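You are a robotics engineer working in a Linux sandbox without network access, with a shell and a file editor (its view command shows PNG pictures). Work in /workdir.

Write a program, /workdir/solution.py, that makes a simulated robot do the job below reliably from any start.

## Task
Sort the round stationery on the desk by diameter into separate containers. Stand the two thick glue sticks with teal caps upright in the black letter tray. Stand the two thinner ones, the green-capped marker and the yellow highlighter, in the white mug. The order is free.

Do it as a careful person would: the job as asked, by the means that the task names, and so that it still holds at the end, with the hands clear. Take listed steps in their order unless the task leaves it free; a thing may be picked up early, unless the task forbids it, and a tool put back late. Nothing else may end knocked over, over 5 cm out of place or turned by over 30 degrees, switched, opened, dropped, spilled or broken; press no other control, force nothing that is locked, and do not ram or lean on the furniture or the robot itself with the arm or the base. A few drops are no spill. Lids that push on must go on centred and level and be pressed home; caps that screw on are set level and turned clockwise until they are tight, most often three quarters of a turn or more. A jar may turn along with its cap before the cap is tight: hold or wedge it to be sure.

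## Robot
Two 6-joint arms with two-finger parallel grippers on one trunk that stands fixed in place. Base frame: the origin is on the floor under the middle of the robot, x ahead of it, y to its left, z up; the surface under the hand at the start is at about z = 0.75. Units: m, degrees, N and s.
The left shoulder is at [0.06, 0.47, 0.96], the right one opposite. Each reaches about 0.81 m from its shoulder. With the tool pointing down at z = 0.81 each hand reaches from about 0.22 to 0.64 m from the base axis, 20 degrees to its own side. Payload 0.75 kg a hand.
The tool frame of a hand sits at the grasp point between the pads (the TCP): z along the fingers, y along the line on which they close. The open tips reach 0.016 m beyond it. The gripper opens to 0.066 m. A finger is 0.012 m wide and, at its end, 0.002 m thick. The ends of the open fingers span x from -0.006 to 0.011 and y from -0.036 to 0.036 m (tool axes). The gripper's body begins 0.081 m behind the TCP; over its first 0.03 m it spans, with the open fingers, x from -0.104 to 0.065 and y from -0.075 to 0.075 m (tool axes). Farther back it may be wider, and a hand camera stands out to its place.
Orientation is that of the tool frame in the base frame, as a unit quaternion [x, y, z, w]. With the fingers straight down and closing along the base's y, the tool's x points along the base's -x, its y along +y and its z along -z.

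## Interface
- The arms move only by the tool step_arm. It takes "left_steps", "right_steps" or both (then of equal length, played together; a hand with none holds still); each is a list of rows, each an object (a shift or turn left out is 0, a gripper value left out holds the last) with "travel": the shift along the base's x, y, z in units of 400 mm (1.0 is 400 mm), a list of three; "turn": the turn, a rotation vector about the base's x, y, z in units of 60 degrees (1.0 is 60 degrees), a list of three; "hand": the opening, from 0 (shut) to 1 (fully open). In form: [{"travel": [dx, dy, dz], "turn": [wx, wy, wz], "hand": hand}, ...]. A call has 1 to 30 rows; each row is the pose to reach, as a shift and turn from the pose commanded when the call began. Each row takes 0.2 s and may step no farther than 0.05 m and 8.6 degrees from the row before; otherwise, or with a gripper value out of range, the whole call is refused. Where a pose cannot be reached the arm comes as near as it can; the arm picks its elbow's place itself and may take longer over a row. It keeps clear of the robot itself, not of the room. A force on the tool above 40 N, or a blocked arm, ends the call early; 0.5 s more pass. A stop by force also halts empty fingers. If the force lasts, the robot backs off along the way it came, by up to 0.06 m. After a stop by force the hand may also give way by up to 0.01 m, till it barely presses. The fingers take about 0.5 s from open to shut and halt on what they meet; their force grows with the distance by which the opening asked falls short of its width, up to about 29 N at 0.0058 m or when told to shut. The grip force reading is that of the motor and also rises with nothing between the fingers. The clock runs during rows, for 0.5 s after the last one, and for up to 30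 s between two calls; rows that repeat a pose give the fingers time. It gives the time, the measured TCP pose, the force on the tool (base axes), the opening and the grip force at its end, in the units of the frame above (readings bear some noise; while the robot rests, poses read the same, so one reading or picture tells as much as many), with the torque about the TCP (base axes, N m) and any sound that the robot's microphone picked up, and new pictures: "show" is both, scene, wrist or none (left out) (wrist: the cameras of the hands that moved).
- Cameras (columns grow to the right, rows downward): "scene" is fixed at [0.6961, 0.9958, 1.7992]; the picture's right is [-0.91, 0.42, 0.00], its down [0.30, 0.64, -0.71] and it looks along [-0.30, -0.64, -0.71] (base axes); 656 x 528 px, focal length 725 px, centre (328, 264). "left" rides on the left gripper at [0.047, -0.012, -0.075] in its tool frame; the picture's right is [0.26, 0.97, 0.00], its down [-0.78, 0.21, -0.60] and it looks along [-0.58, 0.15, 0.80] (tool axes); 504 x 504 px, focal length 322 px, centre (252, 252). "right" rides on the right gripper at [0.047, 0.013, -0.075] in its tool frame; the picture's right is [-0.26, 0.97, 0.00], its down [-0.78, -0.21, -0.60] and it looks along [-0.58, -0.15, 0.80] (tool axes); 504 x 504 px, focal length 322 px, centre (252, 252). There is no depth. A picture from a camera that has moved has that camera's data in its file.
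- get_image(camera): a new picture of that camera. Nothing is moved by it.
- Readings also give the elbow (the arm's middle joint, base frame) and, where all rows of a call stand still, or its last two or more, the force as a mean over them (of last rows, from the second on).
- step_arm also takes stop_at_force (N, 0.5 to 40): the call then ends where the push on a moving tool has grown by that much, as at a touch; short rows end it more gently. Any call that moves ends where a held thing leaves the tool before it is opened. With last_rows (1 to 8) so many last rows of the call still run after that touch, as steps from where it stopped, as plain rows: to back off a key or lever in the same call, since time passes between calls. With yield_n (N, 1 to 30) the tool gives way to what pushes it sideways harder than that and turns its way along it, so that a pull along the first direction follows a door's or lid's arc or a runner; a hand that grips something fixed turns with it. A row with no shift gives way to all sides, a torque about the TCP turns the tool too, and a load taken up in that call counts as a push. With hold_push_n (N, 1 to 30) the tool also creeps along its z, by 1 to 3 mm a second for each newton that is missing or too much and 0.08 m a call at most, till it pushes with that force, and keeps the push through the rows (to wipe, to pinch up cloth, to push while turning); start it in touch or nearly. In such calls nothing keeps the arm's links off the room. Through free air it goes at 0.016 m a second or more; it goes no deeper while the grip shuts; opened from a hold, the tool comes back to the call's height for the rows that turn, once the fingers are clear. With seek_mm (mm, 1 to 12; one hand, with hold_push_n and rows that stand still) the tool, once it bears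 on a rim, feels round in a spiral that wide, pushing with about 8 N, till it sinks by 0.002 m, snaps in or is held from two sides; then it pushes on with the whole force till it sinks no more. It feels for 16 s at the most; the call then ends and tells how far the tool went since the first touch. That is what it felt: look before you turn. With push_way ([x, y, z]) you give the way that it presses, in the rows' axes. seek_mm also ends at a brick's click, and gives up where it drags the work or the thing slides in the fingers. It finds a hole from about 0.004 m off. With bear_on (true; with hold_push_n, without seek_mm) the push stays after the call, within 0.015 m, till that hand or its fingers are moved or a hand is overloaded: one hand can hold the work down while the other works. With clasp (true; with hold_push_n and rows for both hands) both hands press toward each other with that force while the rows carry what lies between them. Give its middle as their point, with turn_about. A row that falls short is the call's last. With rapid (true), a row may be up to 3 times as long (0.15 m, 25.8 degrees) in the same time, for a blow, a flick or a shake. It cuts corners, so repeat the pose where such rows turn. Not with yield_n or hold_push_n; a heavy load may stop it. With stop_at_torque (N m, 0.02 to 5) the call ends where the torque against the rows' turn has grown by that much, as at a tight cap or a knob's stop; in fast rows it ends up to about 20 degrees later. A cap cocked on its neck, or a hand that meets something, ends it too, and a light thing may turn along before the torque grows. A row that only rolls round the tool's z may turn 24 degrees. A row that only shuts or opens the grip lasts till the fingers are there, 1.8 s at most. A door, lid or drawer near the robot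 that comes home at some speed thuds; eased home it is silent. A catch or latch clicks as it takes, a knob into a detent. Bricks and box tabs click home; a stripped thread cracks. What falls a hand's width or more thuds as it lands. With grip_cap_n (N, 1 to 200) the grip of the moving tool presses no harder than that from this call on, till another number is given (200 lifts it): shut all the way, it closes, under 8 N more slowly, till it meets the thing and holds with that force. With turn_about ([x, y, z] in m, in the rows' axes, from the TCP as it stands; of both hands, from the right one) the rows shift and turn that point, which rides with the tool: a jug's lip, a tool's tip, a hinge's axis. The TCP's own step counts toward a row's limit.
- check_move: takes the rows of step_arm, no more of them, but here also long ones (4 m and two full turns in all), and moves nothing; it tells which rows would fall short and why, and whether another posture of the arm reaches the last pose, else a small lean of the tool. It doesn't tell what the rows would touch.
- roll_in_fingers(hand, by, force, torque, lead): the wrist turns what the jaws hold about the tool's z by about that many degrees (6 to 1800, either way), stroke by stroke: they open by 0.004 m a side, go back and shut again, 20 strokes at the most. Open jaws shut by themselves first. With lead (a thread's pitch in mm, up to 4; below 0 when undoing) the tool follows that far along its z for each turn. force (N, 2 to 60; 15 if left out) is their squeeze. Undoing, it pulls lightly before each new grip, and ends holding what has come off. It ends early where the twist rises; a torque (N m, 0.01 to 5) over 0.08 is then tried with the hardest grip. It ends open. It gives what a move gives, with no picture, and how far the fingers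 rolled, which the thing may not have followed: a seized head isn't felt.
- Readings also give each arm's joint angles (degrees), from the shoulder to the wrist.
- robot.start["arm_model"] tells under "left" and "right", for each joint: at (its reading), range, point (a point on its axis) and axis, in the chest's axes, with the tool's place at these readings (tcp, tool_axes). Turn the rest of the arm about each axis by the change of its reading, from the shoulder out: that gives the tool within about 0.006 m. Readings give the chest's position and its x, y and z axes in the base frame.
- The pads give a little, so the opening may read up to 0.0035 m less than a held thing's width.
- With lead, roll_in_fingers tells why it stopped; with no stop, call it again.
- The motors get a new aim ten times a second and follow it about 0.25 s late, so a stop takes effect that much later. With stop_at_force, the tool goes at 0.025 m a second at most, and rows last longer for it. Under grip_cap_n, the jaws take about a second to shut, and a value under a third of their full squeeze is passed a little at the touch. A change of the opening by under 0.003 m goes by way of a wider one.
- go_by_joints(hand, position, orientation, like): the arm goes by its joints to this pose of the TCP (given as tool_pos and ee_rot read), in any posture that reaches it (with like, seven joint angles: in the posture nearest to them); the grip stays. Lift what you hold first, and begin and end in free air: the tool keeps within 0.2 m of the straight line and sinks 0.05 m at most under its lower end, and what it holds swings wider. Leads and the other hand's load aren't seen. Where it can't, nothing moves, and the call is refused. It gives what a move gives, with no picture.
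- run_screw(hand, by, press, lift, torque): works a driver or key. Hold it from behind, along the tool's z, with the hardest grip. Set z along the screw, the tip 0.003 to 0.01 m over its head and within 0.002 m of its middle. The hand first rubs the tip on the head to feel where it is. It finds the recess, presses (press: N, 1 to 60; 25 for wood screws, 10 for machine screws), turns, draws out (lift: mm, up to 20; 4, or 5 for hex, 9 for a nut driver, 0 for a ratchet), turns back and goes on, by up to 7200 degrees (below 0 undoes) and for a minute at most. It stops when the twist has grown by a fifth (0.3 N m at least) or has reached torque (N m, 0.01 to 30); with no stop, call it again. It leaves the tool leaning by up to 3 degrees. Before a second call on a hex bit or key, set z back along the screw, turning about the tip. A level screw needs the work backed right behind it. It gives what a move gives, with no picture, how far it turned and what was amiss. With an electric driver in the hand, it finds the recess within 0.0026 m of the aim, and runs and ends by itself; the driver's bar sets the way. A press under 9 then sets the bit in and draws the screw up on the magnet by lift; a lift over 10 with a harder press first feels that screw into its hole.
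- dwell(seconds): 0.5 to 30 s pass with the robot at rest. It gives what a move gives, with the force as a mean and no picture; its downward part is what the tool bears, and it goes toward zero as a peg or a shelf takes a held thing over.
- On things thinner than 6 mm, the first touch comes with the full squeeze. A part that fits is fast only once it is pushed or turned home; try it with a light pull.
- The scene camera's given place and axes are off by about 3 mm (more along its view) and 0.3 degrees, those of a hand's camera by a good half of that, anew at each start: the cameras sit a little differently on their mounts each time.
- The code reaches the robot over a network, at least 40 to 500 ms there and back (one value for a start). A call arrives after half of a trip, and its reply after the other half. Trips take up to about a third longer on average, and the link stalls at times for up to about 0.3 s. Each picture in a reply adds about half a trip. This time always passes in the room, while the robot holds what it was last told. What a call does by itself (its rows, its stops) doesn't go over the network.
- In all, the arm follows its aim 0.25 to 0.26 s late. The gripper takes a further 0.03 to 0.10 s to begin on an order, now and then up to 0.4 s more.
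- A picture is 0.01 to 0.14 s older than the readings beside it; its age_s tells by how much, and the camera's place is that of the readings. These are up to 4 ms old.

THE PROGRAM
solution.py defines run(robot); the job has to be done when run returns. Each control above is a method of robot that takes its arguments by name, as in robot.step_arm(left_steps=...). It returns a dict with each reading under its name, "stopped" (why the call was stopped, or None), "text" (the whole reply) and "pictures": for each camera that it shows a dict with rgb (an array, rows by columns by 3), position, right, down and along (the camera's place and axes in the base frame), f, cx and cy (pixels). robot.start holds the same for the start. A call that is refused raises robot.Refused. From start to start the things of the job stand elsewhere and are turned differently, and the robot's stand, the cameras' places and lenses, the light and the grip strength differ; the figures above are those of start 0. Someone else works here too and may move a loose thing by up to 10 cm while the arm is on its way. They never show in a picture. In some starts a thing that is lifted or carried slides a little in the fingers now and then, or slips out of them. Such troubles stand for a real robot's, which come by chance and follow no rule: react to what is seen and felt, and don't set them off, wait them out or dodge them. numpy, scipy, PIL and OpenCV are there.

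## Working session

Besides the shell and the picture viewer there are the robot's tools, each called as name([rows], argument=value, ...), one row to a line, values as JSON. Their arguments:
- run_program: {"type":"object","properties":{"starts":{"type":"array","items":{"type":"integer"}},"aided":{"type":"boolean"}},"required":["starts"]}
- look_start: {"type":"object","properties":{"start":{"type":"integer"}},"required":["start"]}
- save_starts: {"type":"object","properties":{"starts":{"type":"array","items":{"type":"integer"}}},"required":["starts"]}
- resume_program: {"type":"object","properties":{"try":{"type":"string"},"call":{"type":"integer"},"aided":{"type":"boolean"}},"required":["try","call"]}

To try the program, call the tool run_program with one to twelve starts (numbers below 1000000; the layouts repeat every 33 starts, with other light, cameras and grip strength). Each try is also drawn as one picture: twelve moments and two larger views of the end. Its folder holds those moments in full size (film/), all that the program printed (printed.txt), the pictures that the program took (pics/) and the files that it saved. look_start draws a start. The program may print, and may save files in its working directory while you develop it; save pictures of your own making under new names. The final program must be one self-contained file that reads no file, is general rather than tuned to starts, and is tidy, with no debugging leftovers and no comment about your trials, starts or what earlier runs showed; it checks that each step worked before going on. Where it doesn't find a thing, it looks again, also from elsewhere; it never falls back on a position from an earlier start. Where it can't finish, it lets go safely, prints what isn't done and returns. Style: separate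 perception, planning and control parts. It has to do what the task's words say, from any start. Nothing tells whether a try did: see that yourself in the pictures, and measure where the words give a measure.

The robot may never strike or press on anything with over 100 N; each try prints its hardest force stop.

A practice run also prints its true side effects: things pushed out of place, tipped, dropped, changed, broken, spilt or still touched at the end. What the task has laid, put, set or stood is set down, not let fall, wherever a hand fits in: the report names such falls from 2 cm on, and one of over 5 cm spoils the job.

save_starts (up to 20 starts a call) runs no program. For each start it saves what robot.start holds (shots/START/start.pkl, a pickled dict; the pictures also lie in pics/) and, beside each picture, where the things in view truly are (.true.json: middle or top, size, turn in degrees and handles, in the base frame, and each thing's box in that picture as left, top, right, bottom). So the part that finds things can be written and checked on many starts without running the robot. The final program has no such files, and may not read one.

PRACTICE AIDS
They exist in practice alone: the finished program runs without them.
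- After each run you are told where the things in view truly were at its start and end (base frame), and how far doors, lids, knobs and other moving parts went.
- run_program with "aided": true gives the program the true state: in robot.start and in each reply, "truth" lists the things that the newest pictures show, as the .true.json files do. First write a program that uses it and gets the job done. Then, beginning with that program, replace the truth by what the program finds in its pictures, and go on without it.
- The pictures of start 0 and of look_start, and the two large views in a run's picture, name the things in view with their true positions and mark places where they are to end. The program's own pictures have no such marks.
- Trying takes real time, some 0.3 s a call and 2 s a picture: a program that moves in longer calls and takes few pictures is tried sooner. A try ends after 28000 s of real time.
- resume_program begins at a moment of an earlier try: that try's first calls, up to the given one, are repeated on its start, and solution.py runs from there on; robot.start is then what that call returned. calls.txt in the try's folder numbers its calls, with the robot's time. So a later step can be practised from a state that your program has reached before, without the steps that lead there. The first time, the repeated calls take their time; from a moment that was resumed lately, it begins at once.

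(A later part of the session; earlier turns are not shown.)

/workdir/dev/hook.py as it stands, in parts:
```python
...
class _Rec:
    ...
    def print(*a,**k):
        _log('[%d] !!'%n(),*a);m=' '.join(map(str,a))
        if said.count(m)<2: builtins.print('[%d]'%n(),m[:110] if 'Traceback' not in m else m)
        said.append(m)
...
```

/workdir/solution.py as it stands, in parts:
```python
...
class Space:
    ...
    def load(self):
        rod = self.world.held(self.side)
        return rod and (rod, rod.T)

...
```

View /tmp/w036b.png

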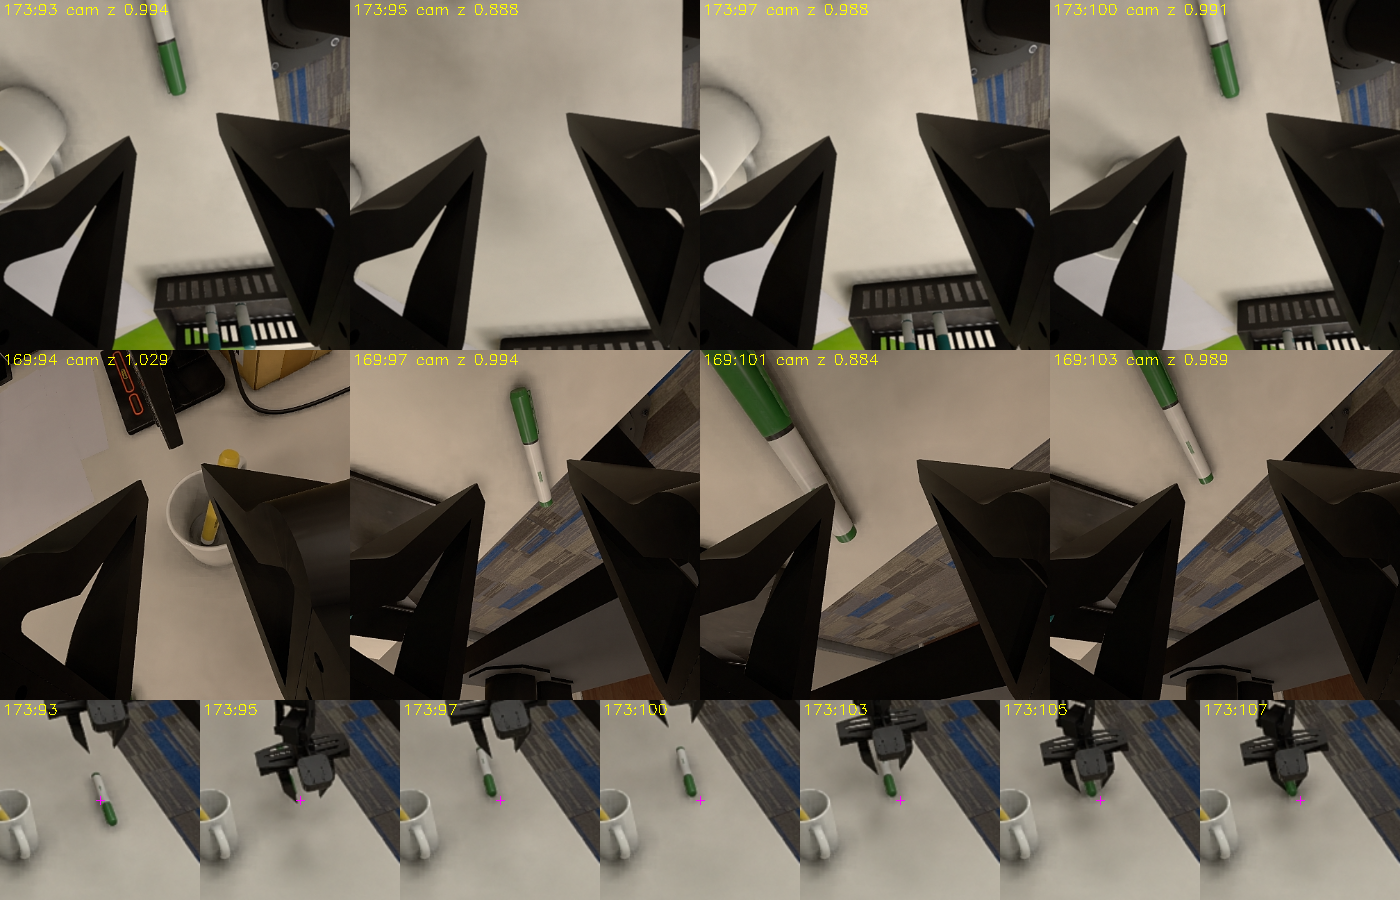

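run_program(starts=[181,182,183,184,187,188,189,191,192,193,194,195])

```text
start 181: the program ran to its end; ended at 311 s after 115 calls; force stops 0; side effects: none; picture: runs/037_start181/film.png
truly, at the start (base frame, m): glue stick middle [0.444, 0.153, 0.798], turned -85.0 degrees; tray top [0.476, 0.389, 0.754], turned 77.0 degrees; glue stick middle [0.496, -0.035, 0.798], turned -127.0 degrees; marker pen middle [0.415, -0.075, 0.759], turned 129.0 degrees; mug middle [0.625, -0.115, 0.797], turned -56.0 degrees; highlighter middle [0.536, -0.291, 0.758], turned -37.0 degrees; letter tray middle [0.476, 0.389, 0.782], turned 77.0 degrees
truly, at the end (base frame, m): glue stick middle [0.416, 0.433, 0.802], turned -27.0 degrees; tray top [0.476, 0.389, 0.754], turned 77.0 degrees; glue stick middle [0.48, 0.387, 0.802], turned 19.0 degrees; marker pen middle [0.605, -0.109, 0.825], turned -129.0 degrees; mug middle [0.625, -0.115, 0.797], turned -56.0 degrees; highlighter middle [0.627, -0.104, 0.815], turned -39.0 degrees
truly, parts that move: right monitor power key slides from 0 (shut) to 2 (open) mm: -0 at the start, -0 to -0 on the way, -0 at the end; right monitor brighter key slides from 0 (shut) to 2 (open) mm: -0 at the start, -0 to -0 on the way, -0 at the end; right monitor dimmer key slides from 0 (shut) to 2 (open) mm: -0 at the start, -0 to -0 on the way, -0 at the end; right monitor screen turns from 0 (shut) to 12 (open) degrees: 1.6 at the start, 1.6 to 1.6 on the way, 1.6 at the end; right monitor tilt joint turns from -5 (shut) to 22 (open) degrees: 0 at the start, 0 to 0 on the way, 0 at the end; right monitor height slide slides from 0 (shut) to 100 (open) mm: 46.7 at the start, 46.7 to 46.7 on the way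, 46.7 at the end; stapler arm turns from 0 (shut) to 9 (open) degrees: -0 at the start, -0 to -0 on the way, -0 at the end; right mouse left button slides from 0 (shut) to 1 (open) mm: -0 at the start, -0 to -0 on the way, -0 at the end
Done: the glue sticks stand in the letter tray and the pens in the mug.

start 182: the program ran to its end; ended at 290 s after 121 calls; force stops 0; side effects: none; picture: runs/037_start182/film.png
truly, at the start (base frame, m): glue stick middle [0.424, 0.101, 0.798], turned 73.0 degrees; tray top [0.422, 0.362, 0.754], turned -90.0 degrees; glue stick middle [0.508, -0.022, 0.798], turned 114.0 degrees; marker pen middle [0.383, 0.004, 0.759], turned -149.0 degrees; mug middle [0.414, -0.169, 0.797], turned -145.0 degrees; highlighter middle [0.551, -0.298, 0.758], turned -62.0 degrees; letter tray middle [0.422, 0.362, 0.782], turned -90.0 degrees
truly, at the end (base frame, m): glue stick middle [0.354, 0.331, 0.802], turned 104.0 degrees; tray top [0.422, 0.362, 0.754], turned -90.0 degrees; glue stick middle [0.424, 0.363, 0.802], turned 174.0 degrees; marker pen middle [0.443, -0.145, 0.823], turned -9.0 degrees; mug middle [0.414, -0.169, 0.797], turned -145.0 degrees; highlighter middle [0.442, -0.164, 0.816], turned 4.0 degrees; letter tray middle [0.422, 0.362, 0.782], turned -90.0 degrees
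truly, parts that move: right monitor screen turns from 0 (shut) to 12 (open) degrees: 1.6 at the start, 1.6 to 1.6 on the way, 1.6 at the end; right monitor tilt joint turns from -5 (shut) to 22 (open) degrees: 0 at the start, 0 to 0 on the way, 0 at the end; right monitor power key slides from 0 (shut) to 2 (open) mm: -0 at the start, -0 to -0 on the way, -0 at the end; right monitor brighter key slides from 0 (shut) to 2 (open) mm: -0 at the start, -0 to -0 on the way, -0 at the end; right mouse left button slides from 0 (shut) to 1 (open) mm: -0 at the start, -0 to -0 on the way, -0 at the end; right mouse right button slides from 0 (shut) to 1 (open) mm: -0 at the start, -0 to -0 on the way, -0 at the end; right monitor dimmer key slides from 0 (shut) to 2 (open) mm: -0 at the start, -0 to -0 on the way, -0 at the end
the marker is not where it was
Done: the glue sticks stand in the letter tray and the pens in the mug.

start 183: the program ran to its end; ended at 311 s after 117 calls; force stops 0; side effects: none; picture: runs/037_start183/film.png
truly, at the start (base frame, m): glue stick middle [0.416, 0.1, 0.798], turned -75.0 degrees; tray top [0.457, 0.443, 0.754], turned 7.0 degrees; glue stick middle [0.434, 0.154, 0.798], turned -16.0 degrees; marker pen middle [0.348, -0.143, 0.759], turned 81.0 degrees; mug middle [0.544, -0.063, 0.797], turned -30.0 degrees; highlighter middle [0.499, -0.295, 0.758], turned -149.0 degrees; letter tray middle [0.457, 0.443, 0.782], turned 7.0 degrees
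truly, at the end (base frame, m): glue stick middle [0.457, 0.442, 0.802], turned -14.0 degrees; tray top [0.457, 0.443, 0.754], turned 7.0 degrees; glue stick middle [0.478, 0.513, 0.802], turned -60.0 degrees; marker pen middle [0.538, -0.073, 0.823], turned -9.0 degrees; mug middle [0.544, -0.063, 0.797], turned -30.0 degrees; highlighter middle [0.543, -0.052, 0.816], turned -19.0 degrees
truly, parts that move: right monitor power key slides from 0 (shut) to 2 (open) mm: -0 at the start, -0 to -0 on the way, -0 at the end; right monitor brighter key slides from 0 (shut) to 2 (open) mm: -0 at the start, -0 to -0 on the way, -0 at the end; right monitor dimmer key slides from 0 (shut) to 2 (open) mm: -0 at the start, -0 to -0 on the way, -0 at the end; folder cover turns from 0 (shut) to 180 (open) degrees: 180 at the start, 180 to 180 on the way, 180 at the end; right monitor tilt joint turns from -5 (shut) to 22 (open) degrees: 0 at the start, 0 to 0 on the way, 0 at the end; right monitor height slide slides from 0 (shut) to 100 (open) mm: 46.7 at the start, 46.7 to 46.7 on the way, 46.7 at the end; right monitor screen turns from 0 (shut) to 12 (open) degrees: 1.6 at the start, 1.6 to 1.6 on the way, 1.6 at the end; right mouse left button slides from 0 (shut) to 1 (open) mm: -0 at the start, -0 to -0 on the way, -0 at the end
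Done: the glue sticks stand in the letter tray and the pens in the mug.

start 184: the program ran to its end; ended at 299 s after 111 calls; force stops 0; side effects: none; picture: runs/037_start184/film.png
truly, at the start (base frame, m): glue stick middle [0.463, -0.023, 0.798], turned 139.0 degrees; tray top [0.385, 0.304, 0.754], turned 3.0 degrees; glue stick middle [0.528, 0.0, 0.798], turned 56.0 degrees; marker pen middle [0.336, -0.141, 0.759], turned 64.0 degrees; mug middle [0.436, -0.289, 0.797], turned -166.0 degrees; highlighter middle [0.312, -0.423, 0.758], turned 108.0 degrees; right monitor power key middle [0.599, -0.267, 0.866], slid to -0.0 (shut 0.0, open 0.002); letter tray middle [0.385, 0.304, 0.782], turned 3.0 degrees; right monitor brighter key middle [0.625, -0.268, 0.867], slid to -0.0 (shut 0.0, open 0.002); right monitor dimmer key middle [0.647, -0.269, 0.868], slid to -0.0 (shut 0.0, open 0.002)
truly, at the end (base frame, m): glue stick middle [0.411, 0.374, 0.802], turned 79.0 degrees; tray top [0.385, 0.304, 0.754], turned 3.0 degrees; glue stick middle [0.386, 0.299, 0.802], turned 39.0 degrees; marker pen middle [0.464, -0.296, 0.82], turned -97.0 degrees; mug middle [0.436, -0.289, 0.797], turned -165.0 degrees; highlighter middle [0.446, -0.284, 0.813], turned 126.0 degrees; letter tray middle [0.385, 0.304, 0.782], turned 3.0 degrees; right monitor power key middle [0.599, -0.267, 0.866], slid to -0.0 (shut 0.0, open 0.002)
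truly, parts that move: right monitor power key slides from 0 (shut) to 2 (open) mm: -0 at the start, -0 to -0 on the way, -0 at the end; right monitor brighter key slides from 0 (shut) to 2 (open) mm: -0 at the start, -0 to -0 on the way, -0 at the end; right monitor dimmer key slides from 0 (shut) to 2 (open) mm: -0 at the start, -0 to -0 on the way, -0 at the end; right monitor screen turns from 0 (shut) to 12 (open) degrees: 1.6 at the start, 1.6 to 1.6 on the way, 1.6 at the end
Done: the glue sticks stand in the letter tray and the pens in the mug.

start 187: the program ran to its end; ended at 330 s after 132 calls; force stops 0; side effects: none; picture: runs/037_start187/film.png
truly, at the start (base frame, m): glue stick middle [0.369, -0.033, 0.798], turned -85.0 degrees; tray top [0.376, 0.274, 0.754], turned -178.0 degrees; glue stick middle [0.409, -0.082, 0.798], turned -163.0 degrees; marker pen middle [0.315, -0.158, 0.759], turned -111.0 degrees; mug middle [0.522, -0.075, 0.797], turned 6.0 degrees; highlighter middle [0.475, -0.292, 0.758], turned 42.0 degrees; right monitor power key middle [0.599, -0.267, 0.866], slid to -0.0 (shut 0.0, open 0.002); right monitor brighter key middle [0.625, -0.268, 0.867], slid to -0.0 (shut 0.0, open 0.002); letter tray middle [0.376, 0.274, 0.782], turned -178.0 degrees; right monitor dimmer key middle [0.647, -0.269, 0.868], slid to -0.0 (shut 0.0, open 0.002); right monitor cord middle [0.647, -0.49, 0.796]; right monitor screen middle [0.82, -0.298, 1.002], turned to 1.6 degrees (shut 0.0, open 12.0)
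truly, at the end (base frame, m): glue stick middle [0.375, 0.274, 0.802], turned -130.0 degrees; tray top [0.376, 0.274, 0.754], turned -178.0 degrees; glue stick middle [0.409, 0.205, 0.802], turned -101.0 degrees; marker pen middle [0.486, -0.084, 0.823], turned 180.0 degrees; mug middle [0.522, -0.075, 0.797], turned 6.0 degrees; highlighter middle [0.509, -0.064, 0.818], turned -19.0 degrees; letter tray middle [0.376, 0.274, 0.782], turned -178.0 degrees; right monitor power key middle [0.599, -0.267, 0.866], slid to -0.0 (shut 0.0, open 0.002)
truly, parts that move: right monitor power key slides from 0 (shut) to 2 (open) mm: -0 at the start, -0 to -0 on the way, -0 at the end; right monitor brighter key slides from 0 (shut) to 2 (open) mm: -0 at the start, -0 to -0 on the way, -0 at the end; right monitor dimmer key slides from 0 (shut) to 2 (open) mm: -0 at the start, -0 to -0 on the way, -0 at the end; right monitor screen turns from 0 (shut) to 12 (open) degrees: 1.6 at the start, 1.6 to 1.6 on the way, 1.6 at the end; right mouse left button slides from 0 (shut) to 1 (open) mm: -0 at the start, -0 to -0 on the way, -0 at the end; right mouse right button slides from 0 (shut) to 1 (open) mm: -0 at the start, -0 to -0 on the way, -0 at the end
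the right arm was stopped in row 11 (right hand): the held thing left the tool; the commanded pose is now the measured one
the highlighter slipped out of the hand
Done: the glue sticks stand in the letter tray and the pens in the mug.

start 188: the program ran to its end; ended at 319 s after 107 calls; force stops 0; side effects: none; picture: runs/037_start188/film.png
truly, at the start (base frame, m): glue stick middle [0.446, -0.017, 0.798], turned 1.0 degrees; tray top [0.42, 0.309, 0.754], turned 23.0 degrees; glue stick middle [0.444, 0.047, 0.798], turned -171.0 degrees; marker pen middle [0.307, -0.179, 0.759], turned 94.0 degrees; mug middle [0.415, -0.192, 0.797], turned 115.0 degrees; highlighter middle [0.33, -0.309, 0.758], turned -23.0 degrees; letter tray middle [0.42, 0.309, 0.782], turned 23.0 degrees
truly, at the end (base frame, m): glue stick middle [0.425, 0.306, 0.802], turned -28.0 degrees; tray top [0.42, 0.309, 0.754], turned 23.0 degrees; glue stick middle [0.423, 0.382, 0.802], turned 168.0 degrees; marker pen middle [0.415, -0.189, 0.823], turned 136.0 degrees; mug middle [0.415, -0.192, 0.797], turned 115.0 degrees; highlighter middle [0.43, -0.217, 0.815], turned -23.0 degrees; letter tray middle [0.42, 0.309, 0.782], turned 23.0 degrees
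truly, parts that move: right monitor power key slides from 0 (shut) to 2 (open) mm: -0 at the start, -0 to -0 on the way, -0 at the end; right monitor brighter key slides from 0 (shut) to 2 (open) mm: -0 at the start, -0 to -0 on the way, -0 at the end; right monitor dimmer key slides from 0 (shut) to 2 (open) mm: -0 at the start, -0 to -0 on the way, -0 at the end; right monitor screen turns from 0 (shut) to 12 (open) degrees: 1.6 at the start, 1.6 to 1.6 on the way, 1.6 at the end; right monitor tilt joint turns from -5 (shut) to 22 (open) degrees: 0 at the start, 0 to 0 on the way, 0 at the end; stapler arm turns from 0 (shut) to 9 (open) degrees: -0 at the start, -0 to -0 on the way, -0 at the end
Done: the glue sticks stand in the letter tray and the pens in the mug.

start 189: the program ran to its end; ended at 262 s after 109 calls; force stops 0; side effects: none; picture: runs/037_start189/film.png
truly, at the start (base frame, m): glue stick middle [0.393, 0.079, 0.798], turned -58.0 degrees; tray top [0.52, 0.32, 0.754], turned 0.0 degrees; glue stick middle [0.595, 0.104, 0.798], turned -43.0 degrees; marker pen middle [0.36, -0.037, 0.759], turned -100.0 degrees; mug middle [0.516, -0.035, 0.797], turned 48.0 degrees; highlighter middle [0.569, -0.346, 0.758], turned 77.0 degrees; letter tray middle [0.52, 0.32, 0.782], turned 0.0 degrees; right monitor power key middle [0.649, -0.217, 0.866], slid to -0.0 (shut 0.0, open 0.002); right monitor brighter key middle [0.675, -0.218, 0.867], slid to -0.0 (shut 0.0, open 0.002); right monitor dimmer key middle [0.697, -0.219, 0.868], slid to -0.0 (shut 0.0, open 0.002)
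truly, at the end (base frame, m): glue stick middle [0.549, 0.389, 0.802], turned -55.0 degrees; tray top [0.52, 0.32, 0.754], turned 0.0 degrees; glue stick middle [0.518, 0.317, 0.802], turned -73.0 degrees; marker pen middle [0.508, -0.07, 0.824], turned -26.0 degrees; mug middle [0.516, -0.035, 0.797], turned 48.0 degrees; highlighter middle [0.517, -0.052, 0.815], turned 141.0 degrees
truly, parts that move: right monitor power key slides from 0 (shut) to 2 (open) mm: -0 at the start, -0 to -0 on the way, -0 at the end; right monitor brighter key slides from 0 (shut) to 2 (open) mm: -0 at the start, -0 to -0 on the way, -0 at the end; right monitor dimmer key slides from 0 (shut) to 2 (open) mm: -0 at the start, -0 to -0 on the way, -0 at the end; stapler arm turns from 0 (shut) to 9 (open) degrees: -0 at the start, -0 to -0 on the way, -0 at the end; right monitor screen turns from 0 (shut) to 12 (open) degrees: 1.6 at the start, 1.6 to 1.6 on the way, 1.6 at the end; right mouse left button slides from 0 (shut) to 1 (open) mm: -0 at the start, -0 to -0 on the way, -0 at the end; right mouse right button slides from 0 (shut) to 1 (open) mm: -0 at the start, -0 to -0 on the way, -0 at the end
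Done: the glue sticks stand in the letter tray and the pens in the mug.

start 191: the program ran to its end; ended at 298 s after 110 calls; force stops 0; side effects: none; picture: runs/037_start191/film.png
truly, at the start (base frame, m): glue stick middle [0.306, 0.109, 0.798], turned -125.0 degrees; tray top [0.416, 0.364, 0.754], turned -180.0 degrees; glue stick middle [0.367, 0.057, 0.798], turned -40.0 degrees; marker pen middle [0.327, -0.136, 0.759], turned -29.0 degrees; mug middle [0.506, -0.055, 0.797], turned 144.0 degrees; highlighter middle [0.377, -0.404, 0.758], turned -63.0 degrees; right monitor power key middle [0.549, -0.217, 0.866], slid to -0.0 (shut 0.0, open 0.002); right monitor brighter key middle [0.575, -0.218, 0.867], slid to -0.0 (shut 0.0, open 0.002); right monitor dimmer key middle [0.597, -0.219, 0.868], slid to -0.0 (shut 0.0, open 0.002); letter tray middle [0.416, 0.364, 0.782], turned -180.0 degrees
truly, at the end (base frame, m): glue stick middle [0.447, 0.435, 0.802], turned -153.0 degrees; tray top [0.416, 0.364, 0.754], turned -180.0 degrees; glue stick middle [0.415, 0.362, 0.802], turned -25.0 degrees; marker pen middle [0.523, -0.085, 0.824], turned -2.0 degrees; mug middle [0.505, -0.055, 0.797], turned 144.0 degrees; highlighter middle [0.532, -0.061, 0.815], turned 1.0 degrees; right monitor power key middle [0.549, -0.217, 0.866], slid to -0.0 (shut 0.0, open 0.002); right monitor brighter key middle [0.575, -0.218, 0.867], slid to -0.0 (shut 0.0, open 0.002); right monitor dimmer key middle [0.597, -0.219, 0.868], slid to -0.0 (shut 0.0, open 0.002); letter tray middle [0.416, 0.364, 0.782], turned -180.0 degrees
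truly, parts that move: right monitor power key slides from 0 (shut) to 2 (open) mm: -0 at the start, -0 to -0 on the way, -0 at the end; right monitor brighter key slides from 0 (shut) to 2 (open) mm: -0 at the start, -0 to -0 on the way, -0 at the end; right monitor dimmer key slides from 0 (shut) to 2 (open) mm: -0 at the start, -0 to -0 on the way, -0 at the end; right monitor tilt joint turns from -5 (shut) to 22 (open) degrees: 0 at the start, 0 to 0 on the way, 0 at the end; right monitor screen turns from 0 (shut) to 12 (open) degrees: 1.6 at the start, 1.6 to 1.6 on the way, 1.6 at the end; stapler arm turns from 0 (shut) to 9 (open) degrees: -0 at the start, -0 to -0 on the way, -0 at the end; right mouse right button slides from 0 (shut) to 1 (open) mm: -0 at the start, -0 to -0 on the way, -0 at the end
the marker is not where it was
Done: the glue sticks stand in the letter tray and the pens in the mug.

start 192: the program ran to its end; ended at 268 s after 115 calls; force stops 0; side effects: none; picture: runs/037_start192/film.png
truly, at the start (base frame, m): glue stick middle [0.299, 0.119, 0.798], turned 75.0 degrees; tray top [0.473, 0.305, 0.754], turned -174.0 degrees; glue stick middle [0.39, -0.04, 0.798], turned -152.0 degrees; marker pen middle [0.322, -0.033, 0.759], turned 63.0 degrees; mug middle [0.529, -0.173, 0.797], turned 115.0 degrees; highlighter middle [0.484, -0.382, 0.758], turned 158.0 degrees; right monitor power key middle [0.599, -0.267, 0.866], slid to -0.0 (shut 0.0, open 0.002); letter tray middle [0.473, 0.305, 0.782], turned -174.0 degrees; right monitor brighter key middle [0.625, -0.268, 0.867], slid to -0.0 (shut 0.0, open 0.002); right monitor dimmer key middle [0.647, -0.269, 0.868], slid to -0.0 (shut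 0.0, open 0.002)
truly, at the end (base frame, m): glue stick middle [0.474, 0.303, 0.802], turned 105.0 degrees; tray top [0.473, 0.305, 0.754], turned -174.0 degrees; glue stick middle [0.45, 0.233, 0.802], turned -78.0 degrees; marker pen middle [0.52, -0.195, 0.824], turned -29.0 degrees; mug middle [0.529, -0.173, 0.797], turned 115.0 degrees; highlighter middle [0.542, -0.2, 0.815], turned -72.0 degrees; right monitor power key middle [0.599, -0.267, 0.866], slid to -0.0 (shut 0.0, open 0.002)
truly, parts that move: right monitor power key slides from 0 (shut) to 2 (open) mm: -0 at the start, -0 to -0 on the way, -0 at the end; right monitor brighter key slides from 0 (shut) to 2 (open) mm: -0 at the start, -0 to -0 on the way, -0 at the end; right monitor dimmer key slides from 0 (shut) to 2 (open) mm: -0 at the start, -0 to -0 on the way, -0 at the end; right monitor screen turns from 0 (shut) to 12 (open) degrees: 1.6 at the start, 1.6 to 1.6 on the way, 1.6 at the end; right monitor height slide slides from 0 (shut) to 100 (open) mm: 46.7 at the start, 46.7 to 46.7 on the way, 46.7 at the end; right mouse left button slides from 0 (shut) to 1 (open) mm: -0 at the start, -0 to -0 on the way, -0 at the end; right mouse right button slides from 0 (shut) to 1 (open) mm: -0 at the start, -0 to -0 on the way, -0 at the end
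Done: the glue sticks stand in the letter tray and the pens in the mug.

start 193: the program ran to its end; ended at 321 s after 120 calls; force stops 0; side effects: none; picture: runs/037_start193/film.png
truly, at the start (base frame, m): glue stick middle [0.381, -0.033, 0.798], turned 68.0 degrees; tray top [0.442, 0.285, 0.754], turned 174.0 degrees; glue stick middle [0.425, -0.064, 0.798], turned 163.0 degrees; marker pen middle [0.356, -0.273, 0.759], turned -137.0 degrees; mug middle [0.519, -0.081, 0.797], turned -14.0 degrees; highlighter middle [0.458, -0.451, 0.758], turned 143.0 degrees; letter tray middle [0.442, 0.285, 0.782], turned 174.0 degrees
truly, at the end (base frame, m): glue stick middle [0.441, 0.289, 0.802], turned 132.0 degrees; tray top [0.442, 0.285, 0.754], turned 174.0 degrees; glue stick middle [0.468, 0.218, 0.802], turned -165.0 degrees; marker pen middle [0.51, -0.059, 0.823], turned 12.0 degrees; mug middle [0.519, -0.081, 0.797], turned -14.0 degrees; highlighter middle [0.516, -0.076, 0.816], turned 25.0 degrees
truly, parts that move: right monitor brighter key slides from 0 (shut) to 2 (open) mm: -0 at the start, -0 to -0 on the way, -0 at the end; right monitor dimmer key slides from 0 (shut) to 2 (open) mm: -0 at the start, -0 to -0 on the way, -0 at the end; right monitor power key slides from 0 (shut) to 2 (open) mm: -0 at the start, -0 to -0 on the way, -0 at the end; stapler arm turns from 0 (shut) to 9 (open) degrees: -0 at the start, -0 to -0 on the way, -0 at the end; right monitor screen turns from 0 (shut) to 12 (open) degrees: 1.6 at the start, 1.6 to 1.6 on the way, 1.6 at the end; right mouse right button slides from 0 (shut) to 1 (open) mm: -0 at the start, -0 to -0 on the way, -0 at the end; right mouse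 left button slides from 0 (shut) to 1 (open) mm: -0 at the start, -0 to -0 on the way, -0 at the end
Done: the glue sticks stand in the letter tray and the pens in the mug.

start 194: the program ran to its end; ended at 268 s after 105 calls; force stops 0; side effects: none; picture: runs/037_start194/film.png
truly, at the start (base frame, m): glue stick middle [0.473, 0.148, 0.798], turned -143.0 degrees; tray top [0.438, 0.433, 0.754], turned 25.0 degrees; glue stick middle [0.403, 0.093, 0.798], turned 120.0 degrees; marker pen middle [0.336, -0.011, 0.759], turned -21.0 degrees; mug middle [0.392, -0.127, 0.797], turned -95.0 degrees; highlighter middle [0.513, -0.169, 0.758], turned 3.0 degrees; right monitor power key middle [0.599, -0.167, 0.866], slid to -0.0 (shut 0.0, open 0.002); right monitor brighter key middle [0.625, -0.168, 0.867], slid to -0.0 (shut 0.0, open 0.002); right monitor dimmer key middle [0.647, -0.169, 0.868], slid to -0.0 (shut 0.0, open 0.002)
truly, at the end (base frame, m): glue stick middle [0.442, 0.356, 0.802], turned -83.0 degrees; tray top [0.438, 0.433, 0.754], turned 25.0 degrees; glue stick middle [0.442, 0.431, 0.802], turned -165.0 degrees; marker pen middle [0.405, -0.125, 0.823], turned 85.0 degrees; mug middle [0.392, -0.127, 0.797], turned -94.0 degrees; highlighter middle [0.392, -0.096, 0.815], turned -102.0 degrees
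truly, parts that move: right monitor power key slides from 0 (shut) to 2 (open) mm: -0 at the start, -0 to -0 on the way, -0 at the end; right monitor brighter key slides from 0 (shut) to 2 (open) mm: -0 at the start, -0 to -0 on the way, -0 at the end; right monitor dimmer key slides from 0 (shut) to 2 (open) mm: -0 at the start, -0 to -0 on the way, -0 at the end; right monitor screen turns from 0 (shut) to 12 (open) degrees: 1.6 at the start, 1.6 to 1.6 on the way, 1.6 at the end; right monitor tilt joint turns from -5 (shut) to 22 (open) degrees: 0 at the start, 0 to 0 on the way, 0 at the end; right monitor height slide slides from 0 (shut) to 100 (open) mm: 46.7 at the start, 46.7 to 46.7 on the way, 46.7 at the end; right mouse right button slides from 0 (shut) to 1 (open) mm: -0 at the start, -0 to -0 on the way, -0 at the end; right mouse left button slides from 0 (shut) to 1 (open) mm: -0 at the start, -0 to -0 on the way, -0 at the end
Done: the glue sticks stand in the letter tray and the pens in the mug.

start 195: the program ran to its end; ended at 279 s after 117 calls; force stops 0; side effects: none; picture: runs/037_start195/film.png
truly, at the start (base frame, m): glue stick middle [0.345, 0.207, 0.798], turned 44.0 degrees; tray top [0.439, 0.483, 0.754], turned 9.0 degrees; glue stick middle [0.431, 0.159, 0.798], turned 119.0 degrees; marker pen middle [0.442, -0.159, 0.759], turned 107.0 degrees; mug middle [0.493, 0.051, 0.797], turned 83.0 degrees; highlighter middle [0.515, -0.338, 0.758], turned 162.0 degrees; letter tray middle [0.439, 0.483, 0.782], turned 9.0 degrees
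truly, at the end (base frame, m): glue stick middle [0.445, 0.483, 0.802], turned 104.0 degrees; glue stick middle [0.4, 0.548, 0.802], turned 119.0 degrees; marker pen middle [0.476, 0.021, 0.824], turned 63.0 degrees; mug middle [0.493, 0.051, 0.797], turned 83.0 degrees; highlighter middle [0.489, 0.047, 0.816], turned 127.0 degrees
truly, parts that move: folder cover turns from 0 (shut) to 180 (open) degrees: 180 at the start, 180 to 180 on the way, 180 at the end; right monitor power key slides from 0 (shut) to 2 (open) mm: -0 at the start, -0 to -0 on the way, -0 at the end; right monitor brighter key slides from 0 (shut) to 2 (open) mm: -0 at the start, -0 to -0 on the way, -0 at the end; right monitor dimmer key slides from 0 (shut) to 2 (open) mm: -0 at the start, -0 to -0 on the way, -0 at the end; stapler arm turns from 0 (shut) to 9 (open) degrees: -0 at the start, -0 to -0 on the way, -0 at the end; right monitor tilt joint turns from -5 (shut) to 22 (open) degrees: 0 at the start, 0 to 0 on the way, 0 at the end; right monitor screen turns from 0 (shut) to 12 (open) degrees: 1.6 at the start, 1.6 to 1.6 on the way, 1.6 at the end; right monitor height slide slides from 0 (shut) to 100 (open) mm: 46.7 at the start, 46.7 to 46.7 on the way, 46.7 at the end
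the highlighter is not where it was
Done: the glue sticks stand in the letter tray and the pens in the mug.
```

```bash
cd /workdir; md5sum solution.py runs/036_start169/solution.py runs/037_start195/solution.py; python - <<'E'
import numpy as np
D={181:([(.416,.433),(.48,.387)],(.476,.389,77),(.605,-.109),(.627,-.104),(.625,-.115,-56)),
182:([(.354,.331),(.424,.363)],(.422,.362,-90),(.443,-.145),(.442,-.164),(.414,-.169,-145)),
183:([(.457,.442),(.478,.513)],(.457,.443,7),(.538,-.073),(.543,-.052),(.544,-.063,-30)),
184:([(.411,.374),(.386,.299)],(.385,.304,3),(.464,-.296),(.446,-.284),(.436,-.289,-165)),
187:([(.375,.274),(.409,.205)],(.376,.274,-178),(.486,-.084),(.509,-.064),(.522,-.075,6)),
188:([(.425,.306),(.423,.382)],(.42,.309,23),(.415,-.189),(.43,-.217),(.415,-.192,115)),
189:([(.549,.389),(.518,.317)],(.52,.32,0),(.508,-.07),(.517,-.052),(.516,-.035,48)),
191:([(.447,.435),(.415,.362)],(.416,.364,-180),(.523,-.085),(.532,-.061),(.505,-.055,144)),
192:([(.474,.303),(.45,.233)],(.473,.305,-174),(.52,-.195),(.542,-.2),(.529,-.173,115)),
193:([(.441,.289),(.468,.218)],(.442,.285,174),(.51,-.059),(.516,-.076),(.519,-.081,-14)),
194:([(.442,.356),(.442,.431)],(.438,.433,25),(.405,-.125),(.392,-.096),(.392,-.127,-94)),
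195:([(.445,.483),(.4,.548)],(.439,.483,9),(.476,.021),(.489,.047),(.493,.051,83))}
for s,(st,tr,m,h,mug) in D.items():
    a=np.radians(mug[2]);c=np.array(mug[:2])-.019*np.array([np.cos(a),np.sin(a)])
    print(s,'sticks from tray middle mm',[round(1e3*np.hypot(p[0]-tr[0],p[1]-tr[1])) for p in st],'pens from mug axis mm',[round(1e3*np.linalg.norm(np.array(p[:2])-c)) for p in (m,h)])
E
cat > /tmp/all.py <<'E'
import sys,glob,json,cv2,numpy as np
rows=[]
for spec in sys.argv[2:]:
    run,x,y,a=spec.split(',');tiles=[]
    j=json.load(open(f'runs/{run}/pics/000_scene.json'))
    d=np.array([float(x),float(y),.76])-j['position']
    u=j['cx']+j['f']*d@j['right']/(d@j['along']);v=j['cy']+j['f']*d@j['down']/(d@j['along'])
    for f in sorted(glob.glob(f'runs/{run}/pics/*_scene.png')):
        k=int(f.split('/')[-1][:3])
        if k<int(a): continue
        im=cv2.copyMakeBorder(cv2.imread(f),100,100,100,100,0)
        t=im[int(v)+25:int(v)+175,int(u)+25:int(u)+175].copy()
        cv2.drawMarker(t,(75,75),(255,0,255),0,8);cv2.putText(t,f'{run[-3:]}:{k}',(2,14),0,.5,(0,255,255));tiles.append(t)
    tiles=(tiles+[np.zeros((150,150,3),'u1')]*20)[:20];rows+=[np.hstack(tiles[:10]),np.hstack(tiles[10:])]
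cv2.imwrite(sys.argv[1],np.vstack(rows))
E
python /tmp/all.py /tmp/strip_037.png 037_start182,0.383,0.004,66 037_start191,0.327,-0.136,60 037_start195,0.515,-0.338,52 037_start187,0.475,-0.292,56
python - <<'E'
import glob,cv2,numpy as np
t=[]
for r in sorted(glob.glob('/workdir/runs/03[67]_start*')):
    im=cv2.resize(cv2.imread(sorted(glob.glob(r+'/film/*.png'))[-1]),(310,250));cv2.putText(im,r[-3:],(2,16),0,.6,(0,255,255));t.append(im)
cv2.imwrite('/tmp/ends.png',np.vstack([np.hstack(t[k:k+6]) for k in range(0,24,6)]))
E
```

```text
2c04f9143f75f2c3eb7ce662a7af1aec  solution.py
2c04f9143f75f2c3eb7ce662a7af1aec  runs/036_start169/solution.py
2c04f9143f75f2c3eb7ce662a7af1aec  runs/037_start195/solution.py
181 sticks from tray middle mm [74, 4] pens from mug axis mm [14, 13]
182 sticks from tray middle mm [75, 2] pens from mug axis mm [19, 14]
183 sticks from tray middle mm [1, 73] pens from mug axis mm [22, 16]
184 sticks from tray middle mm [75, 5] pens from mug axis mm [15, 8]
187 sticks from tray middle mm [1, 76] pens from mug axis mm [18, 14]
188 sticks from tray middle mm [6, 73] pens from mug axis mm [22, 10]
189 sticks from tray middle mm [75, 4] pens from mug axis mm [21, 14]
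191 sticks from tray middle mm [77, 2] pens from mug axis mm [19, 13]
192 sticks from tray middle mm [2, 76] pens from mug axis mm [18, 11]
193 sticks from tray middle mm [4, 72] pens from mug axis mm [20, 15]
194 sticks from tray middle mm [77, 4] pens from mug axis mm [21, 12]
195 sticks from tray middle mm [6, 76] pens from mug axis mm [18, 15]
```

View /tmp/strip_037.png

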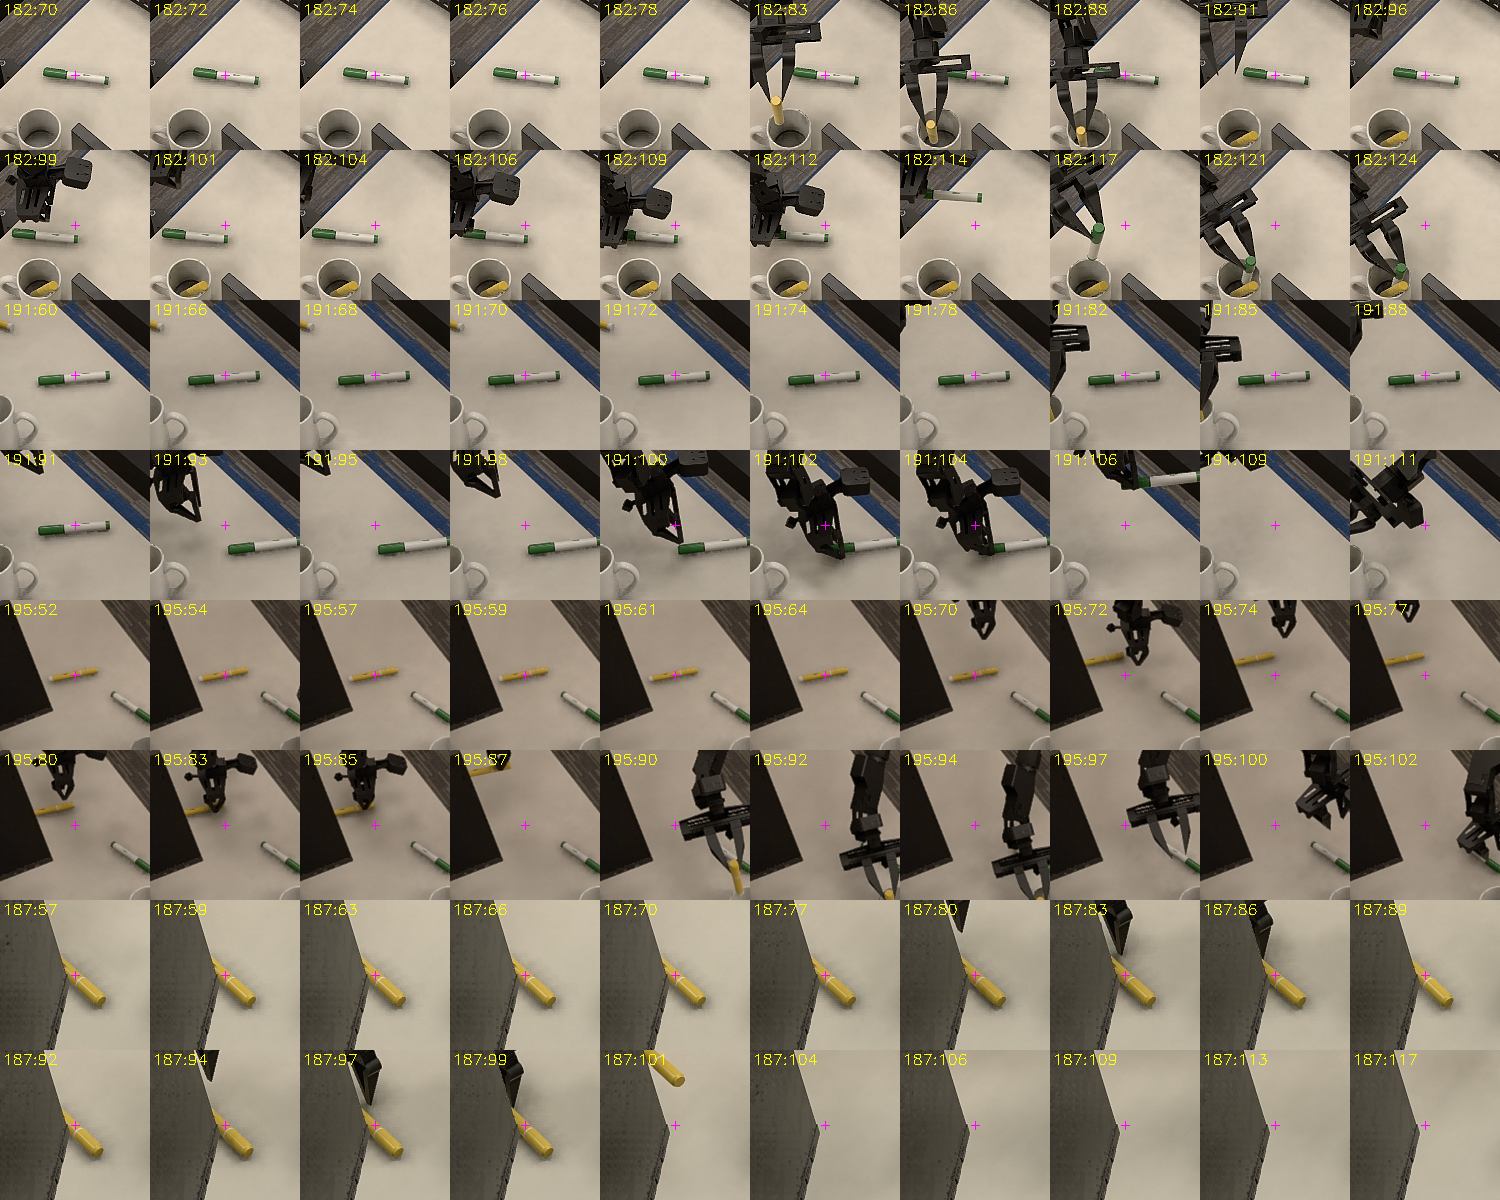

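View /tmp/ends.png

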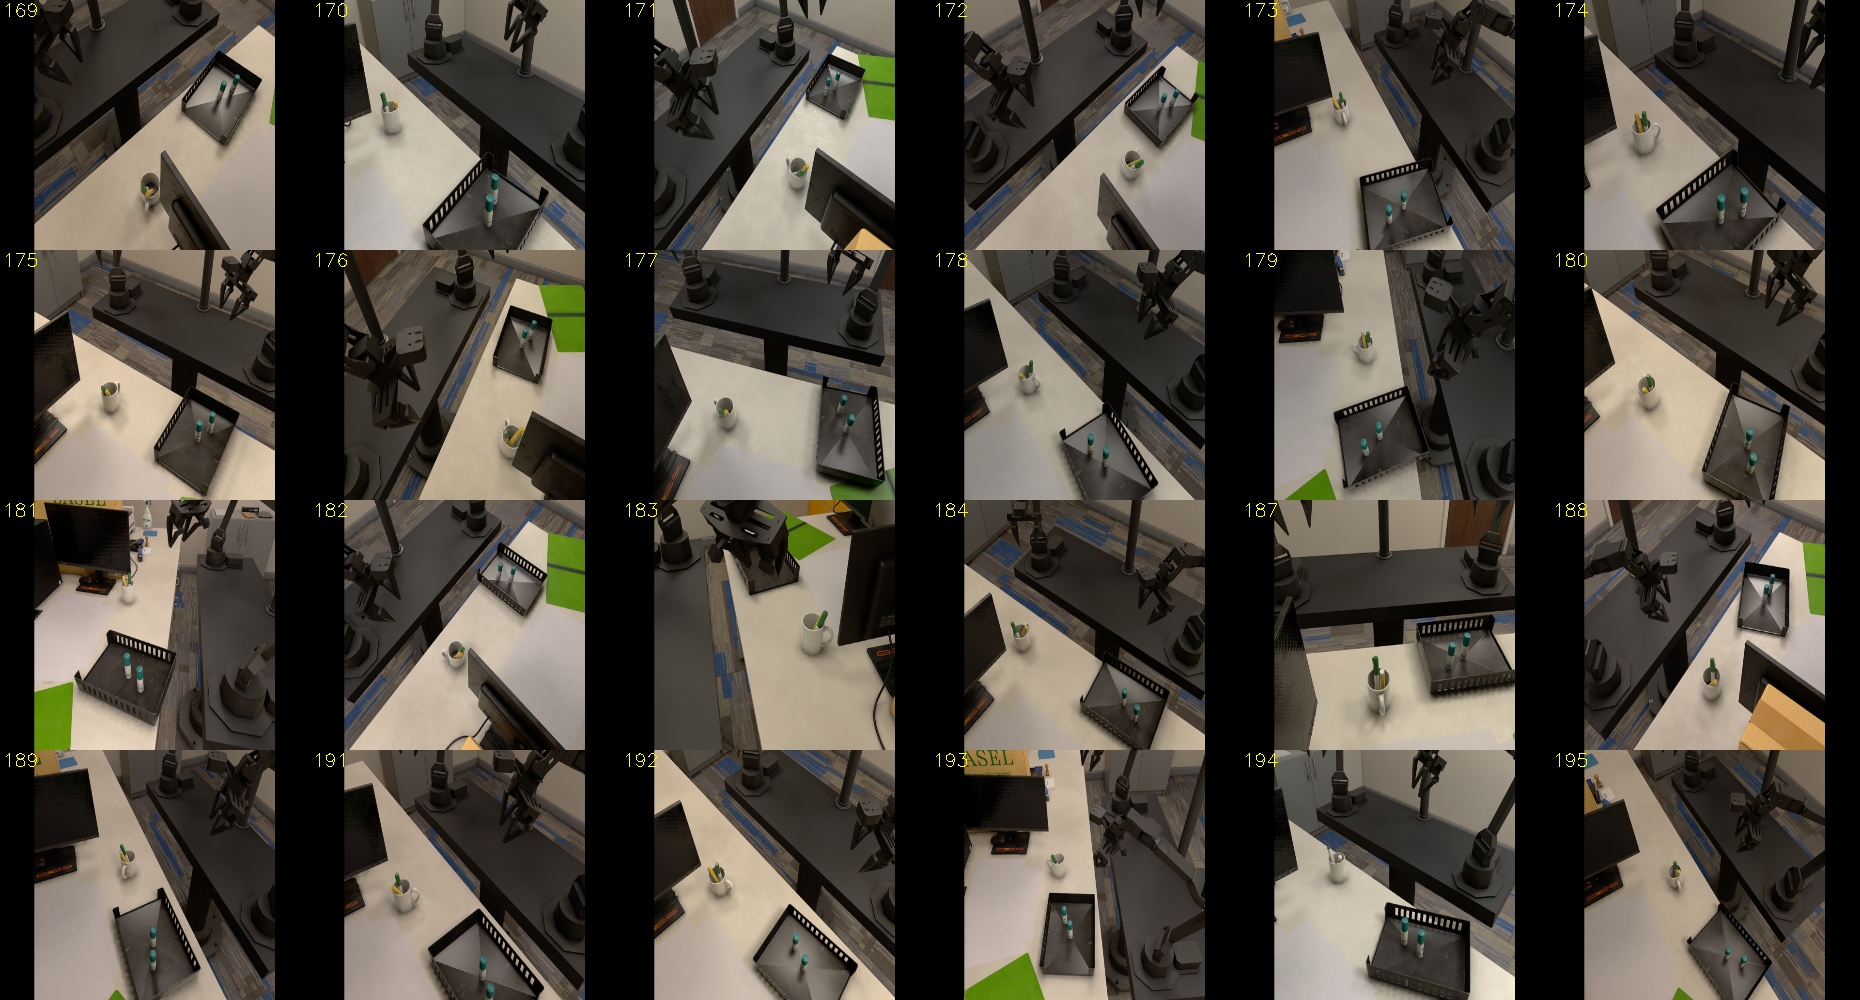

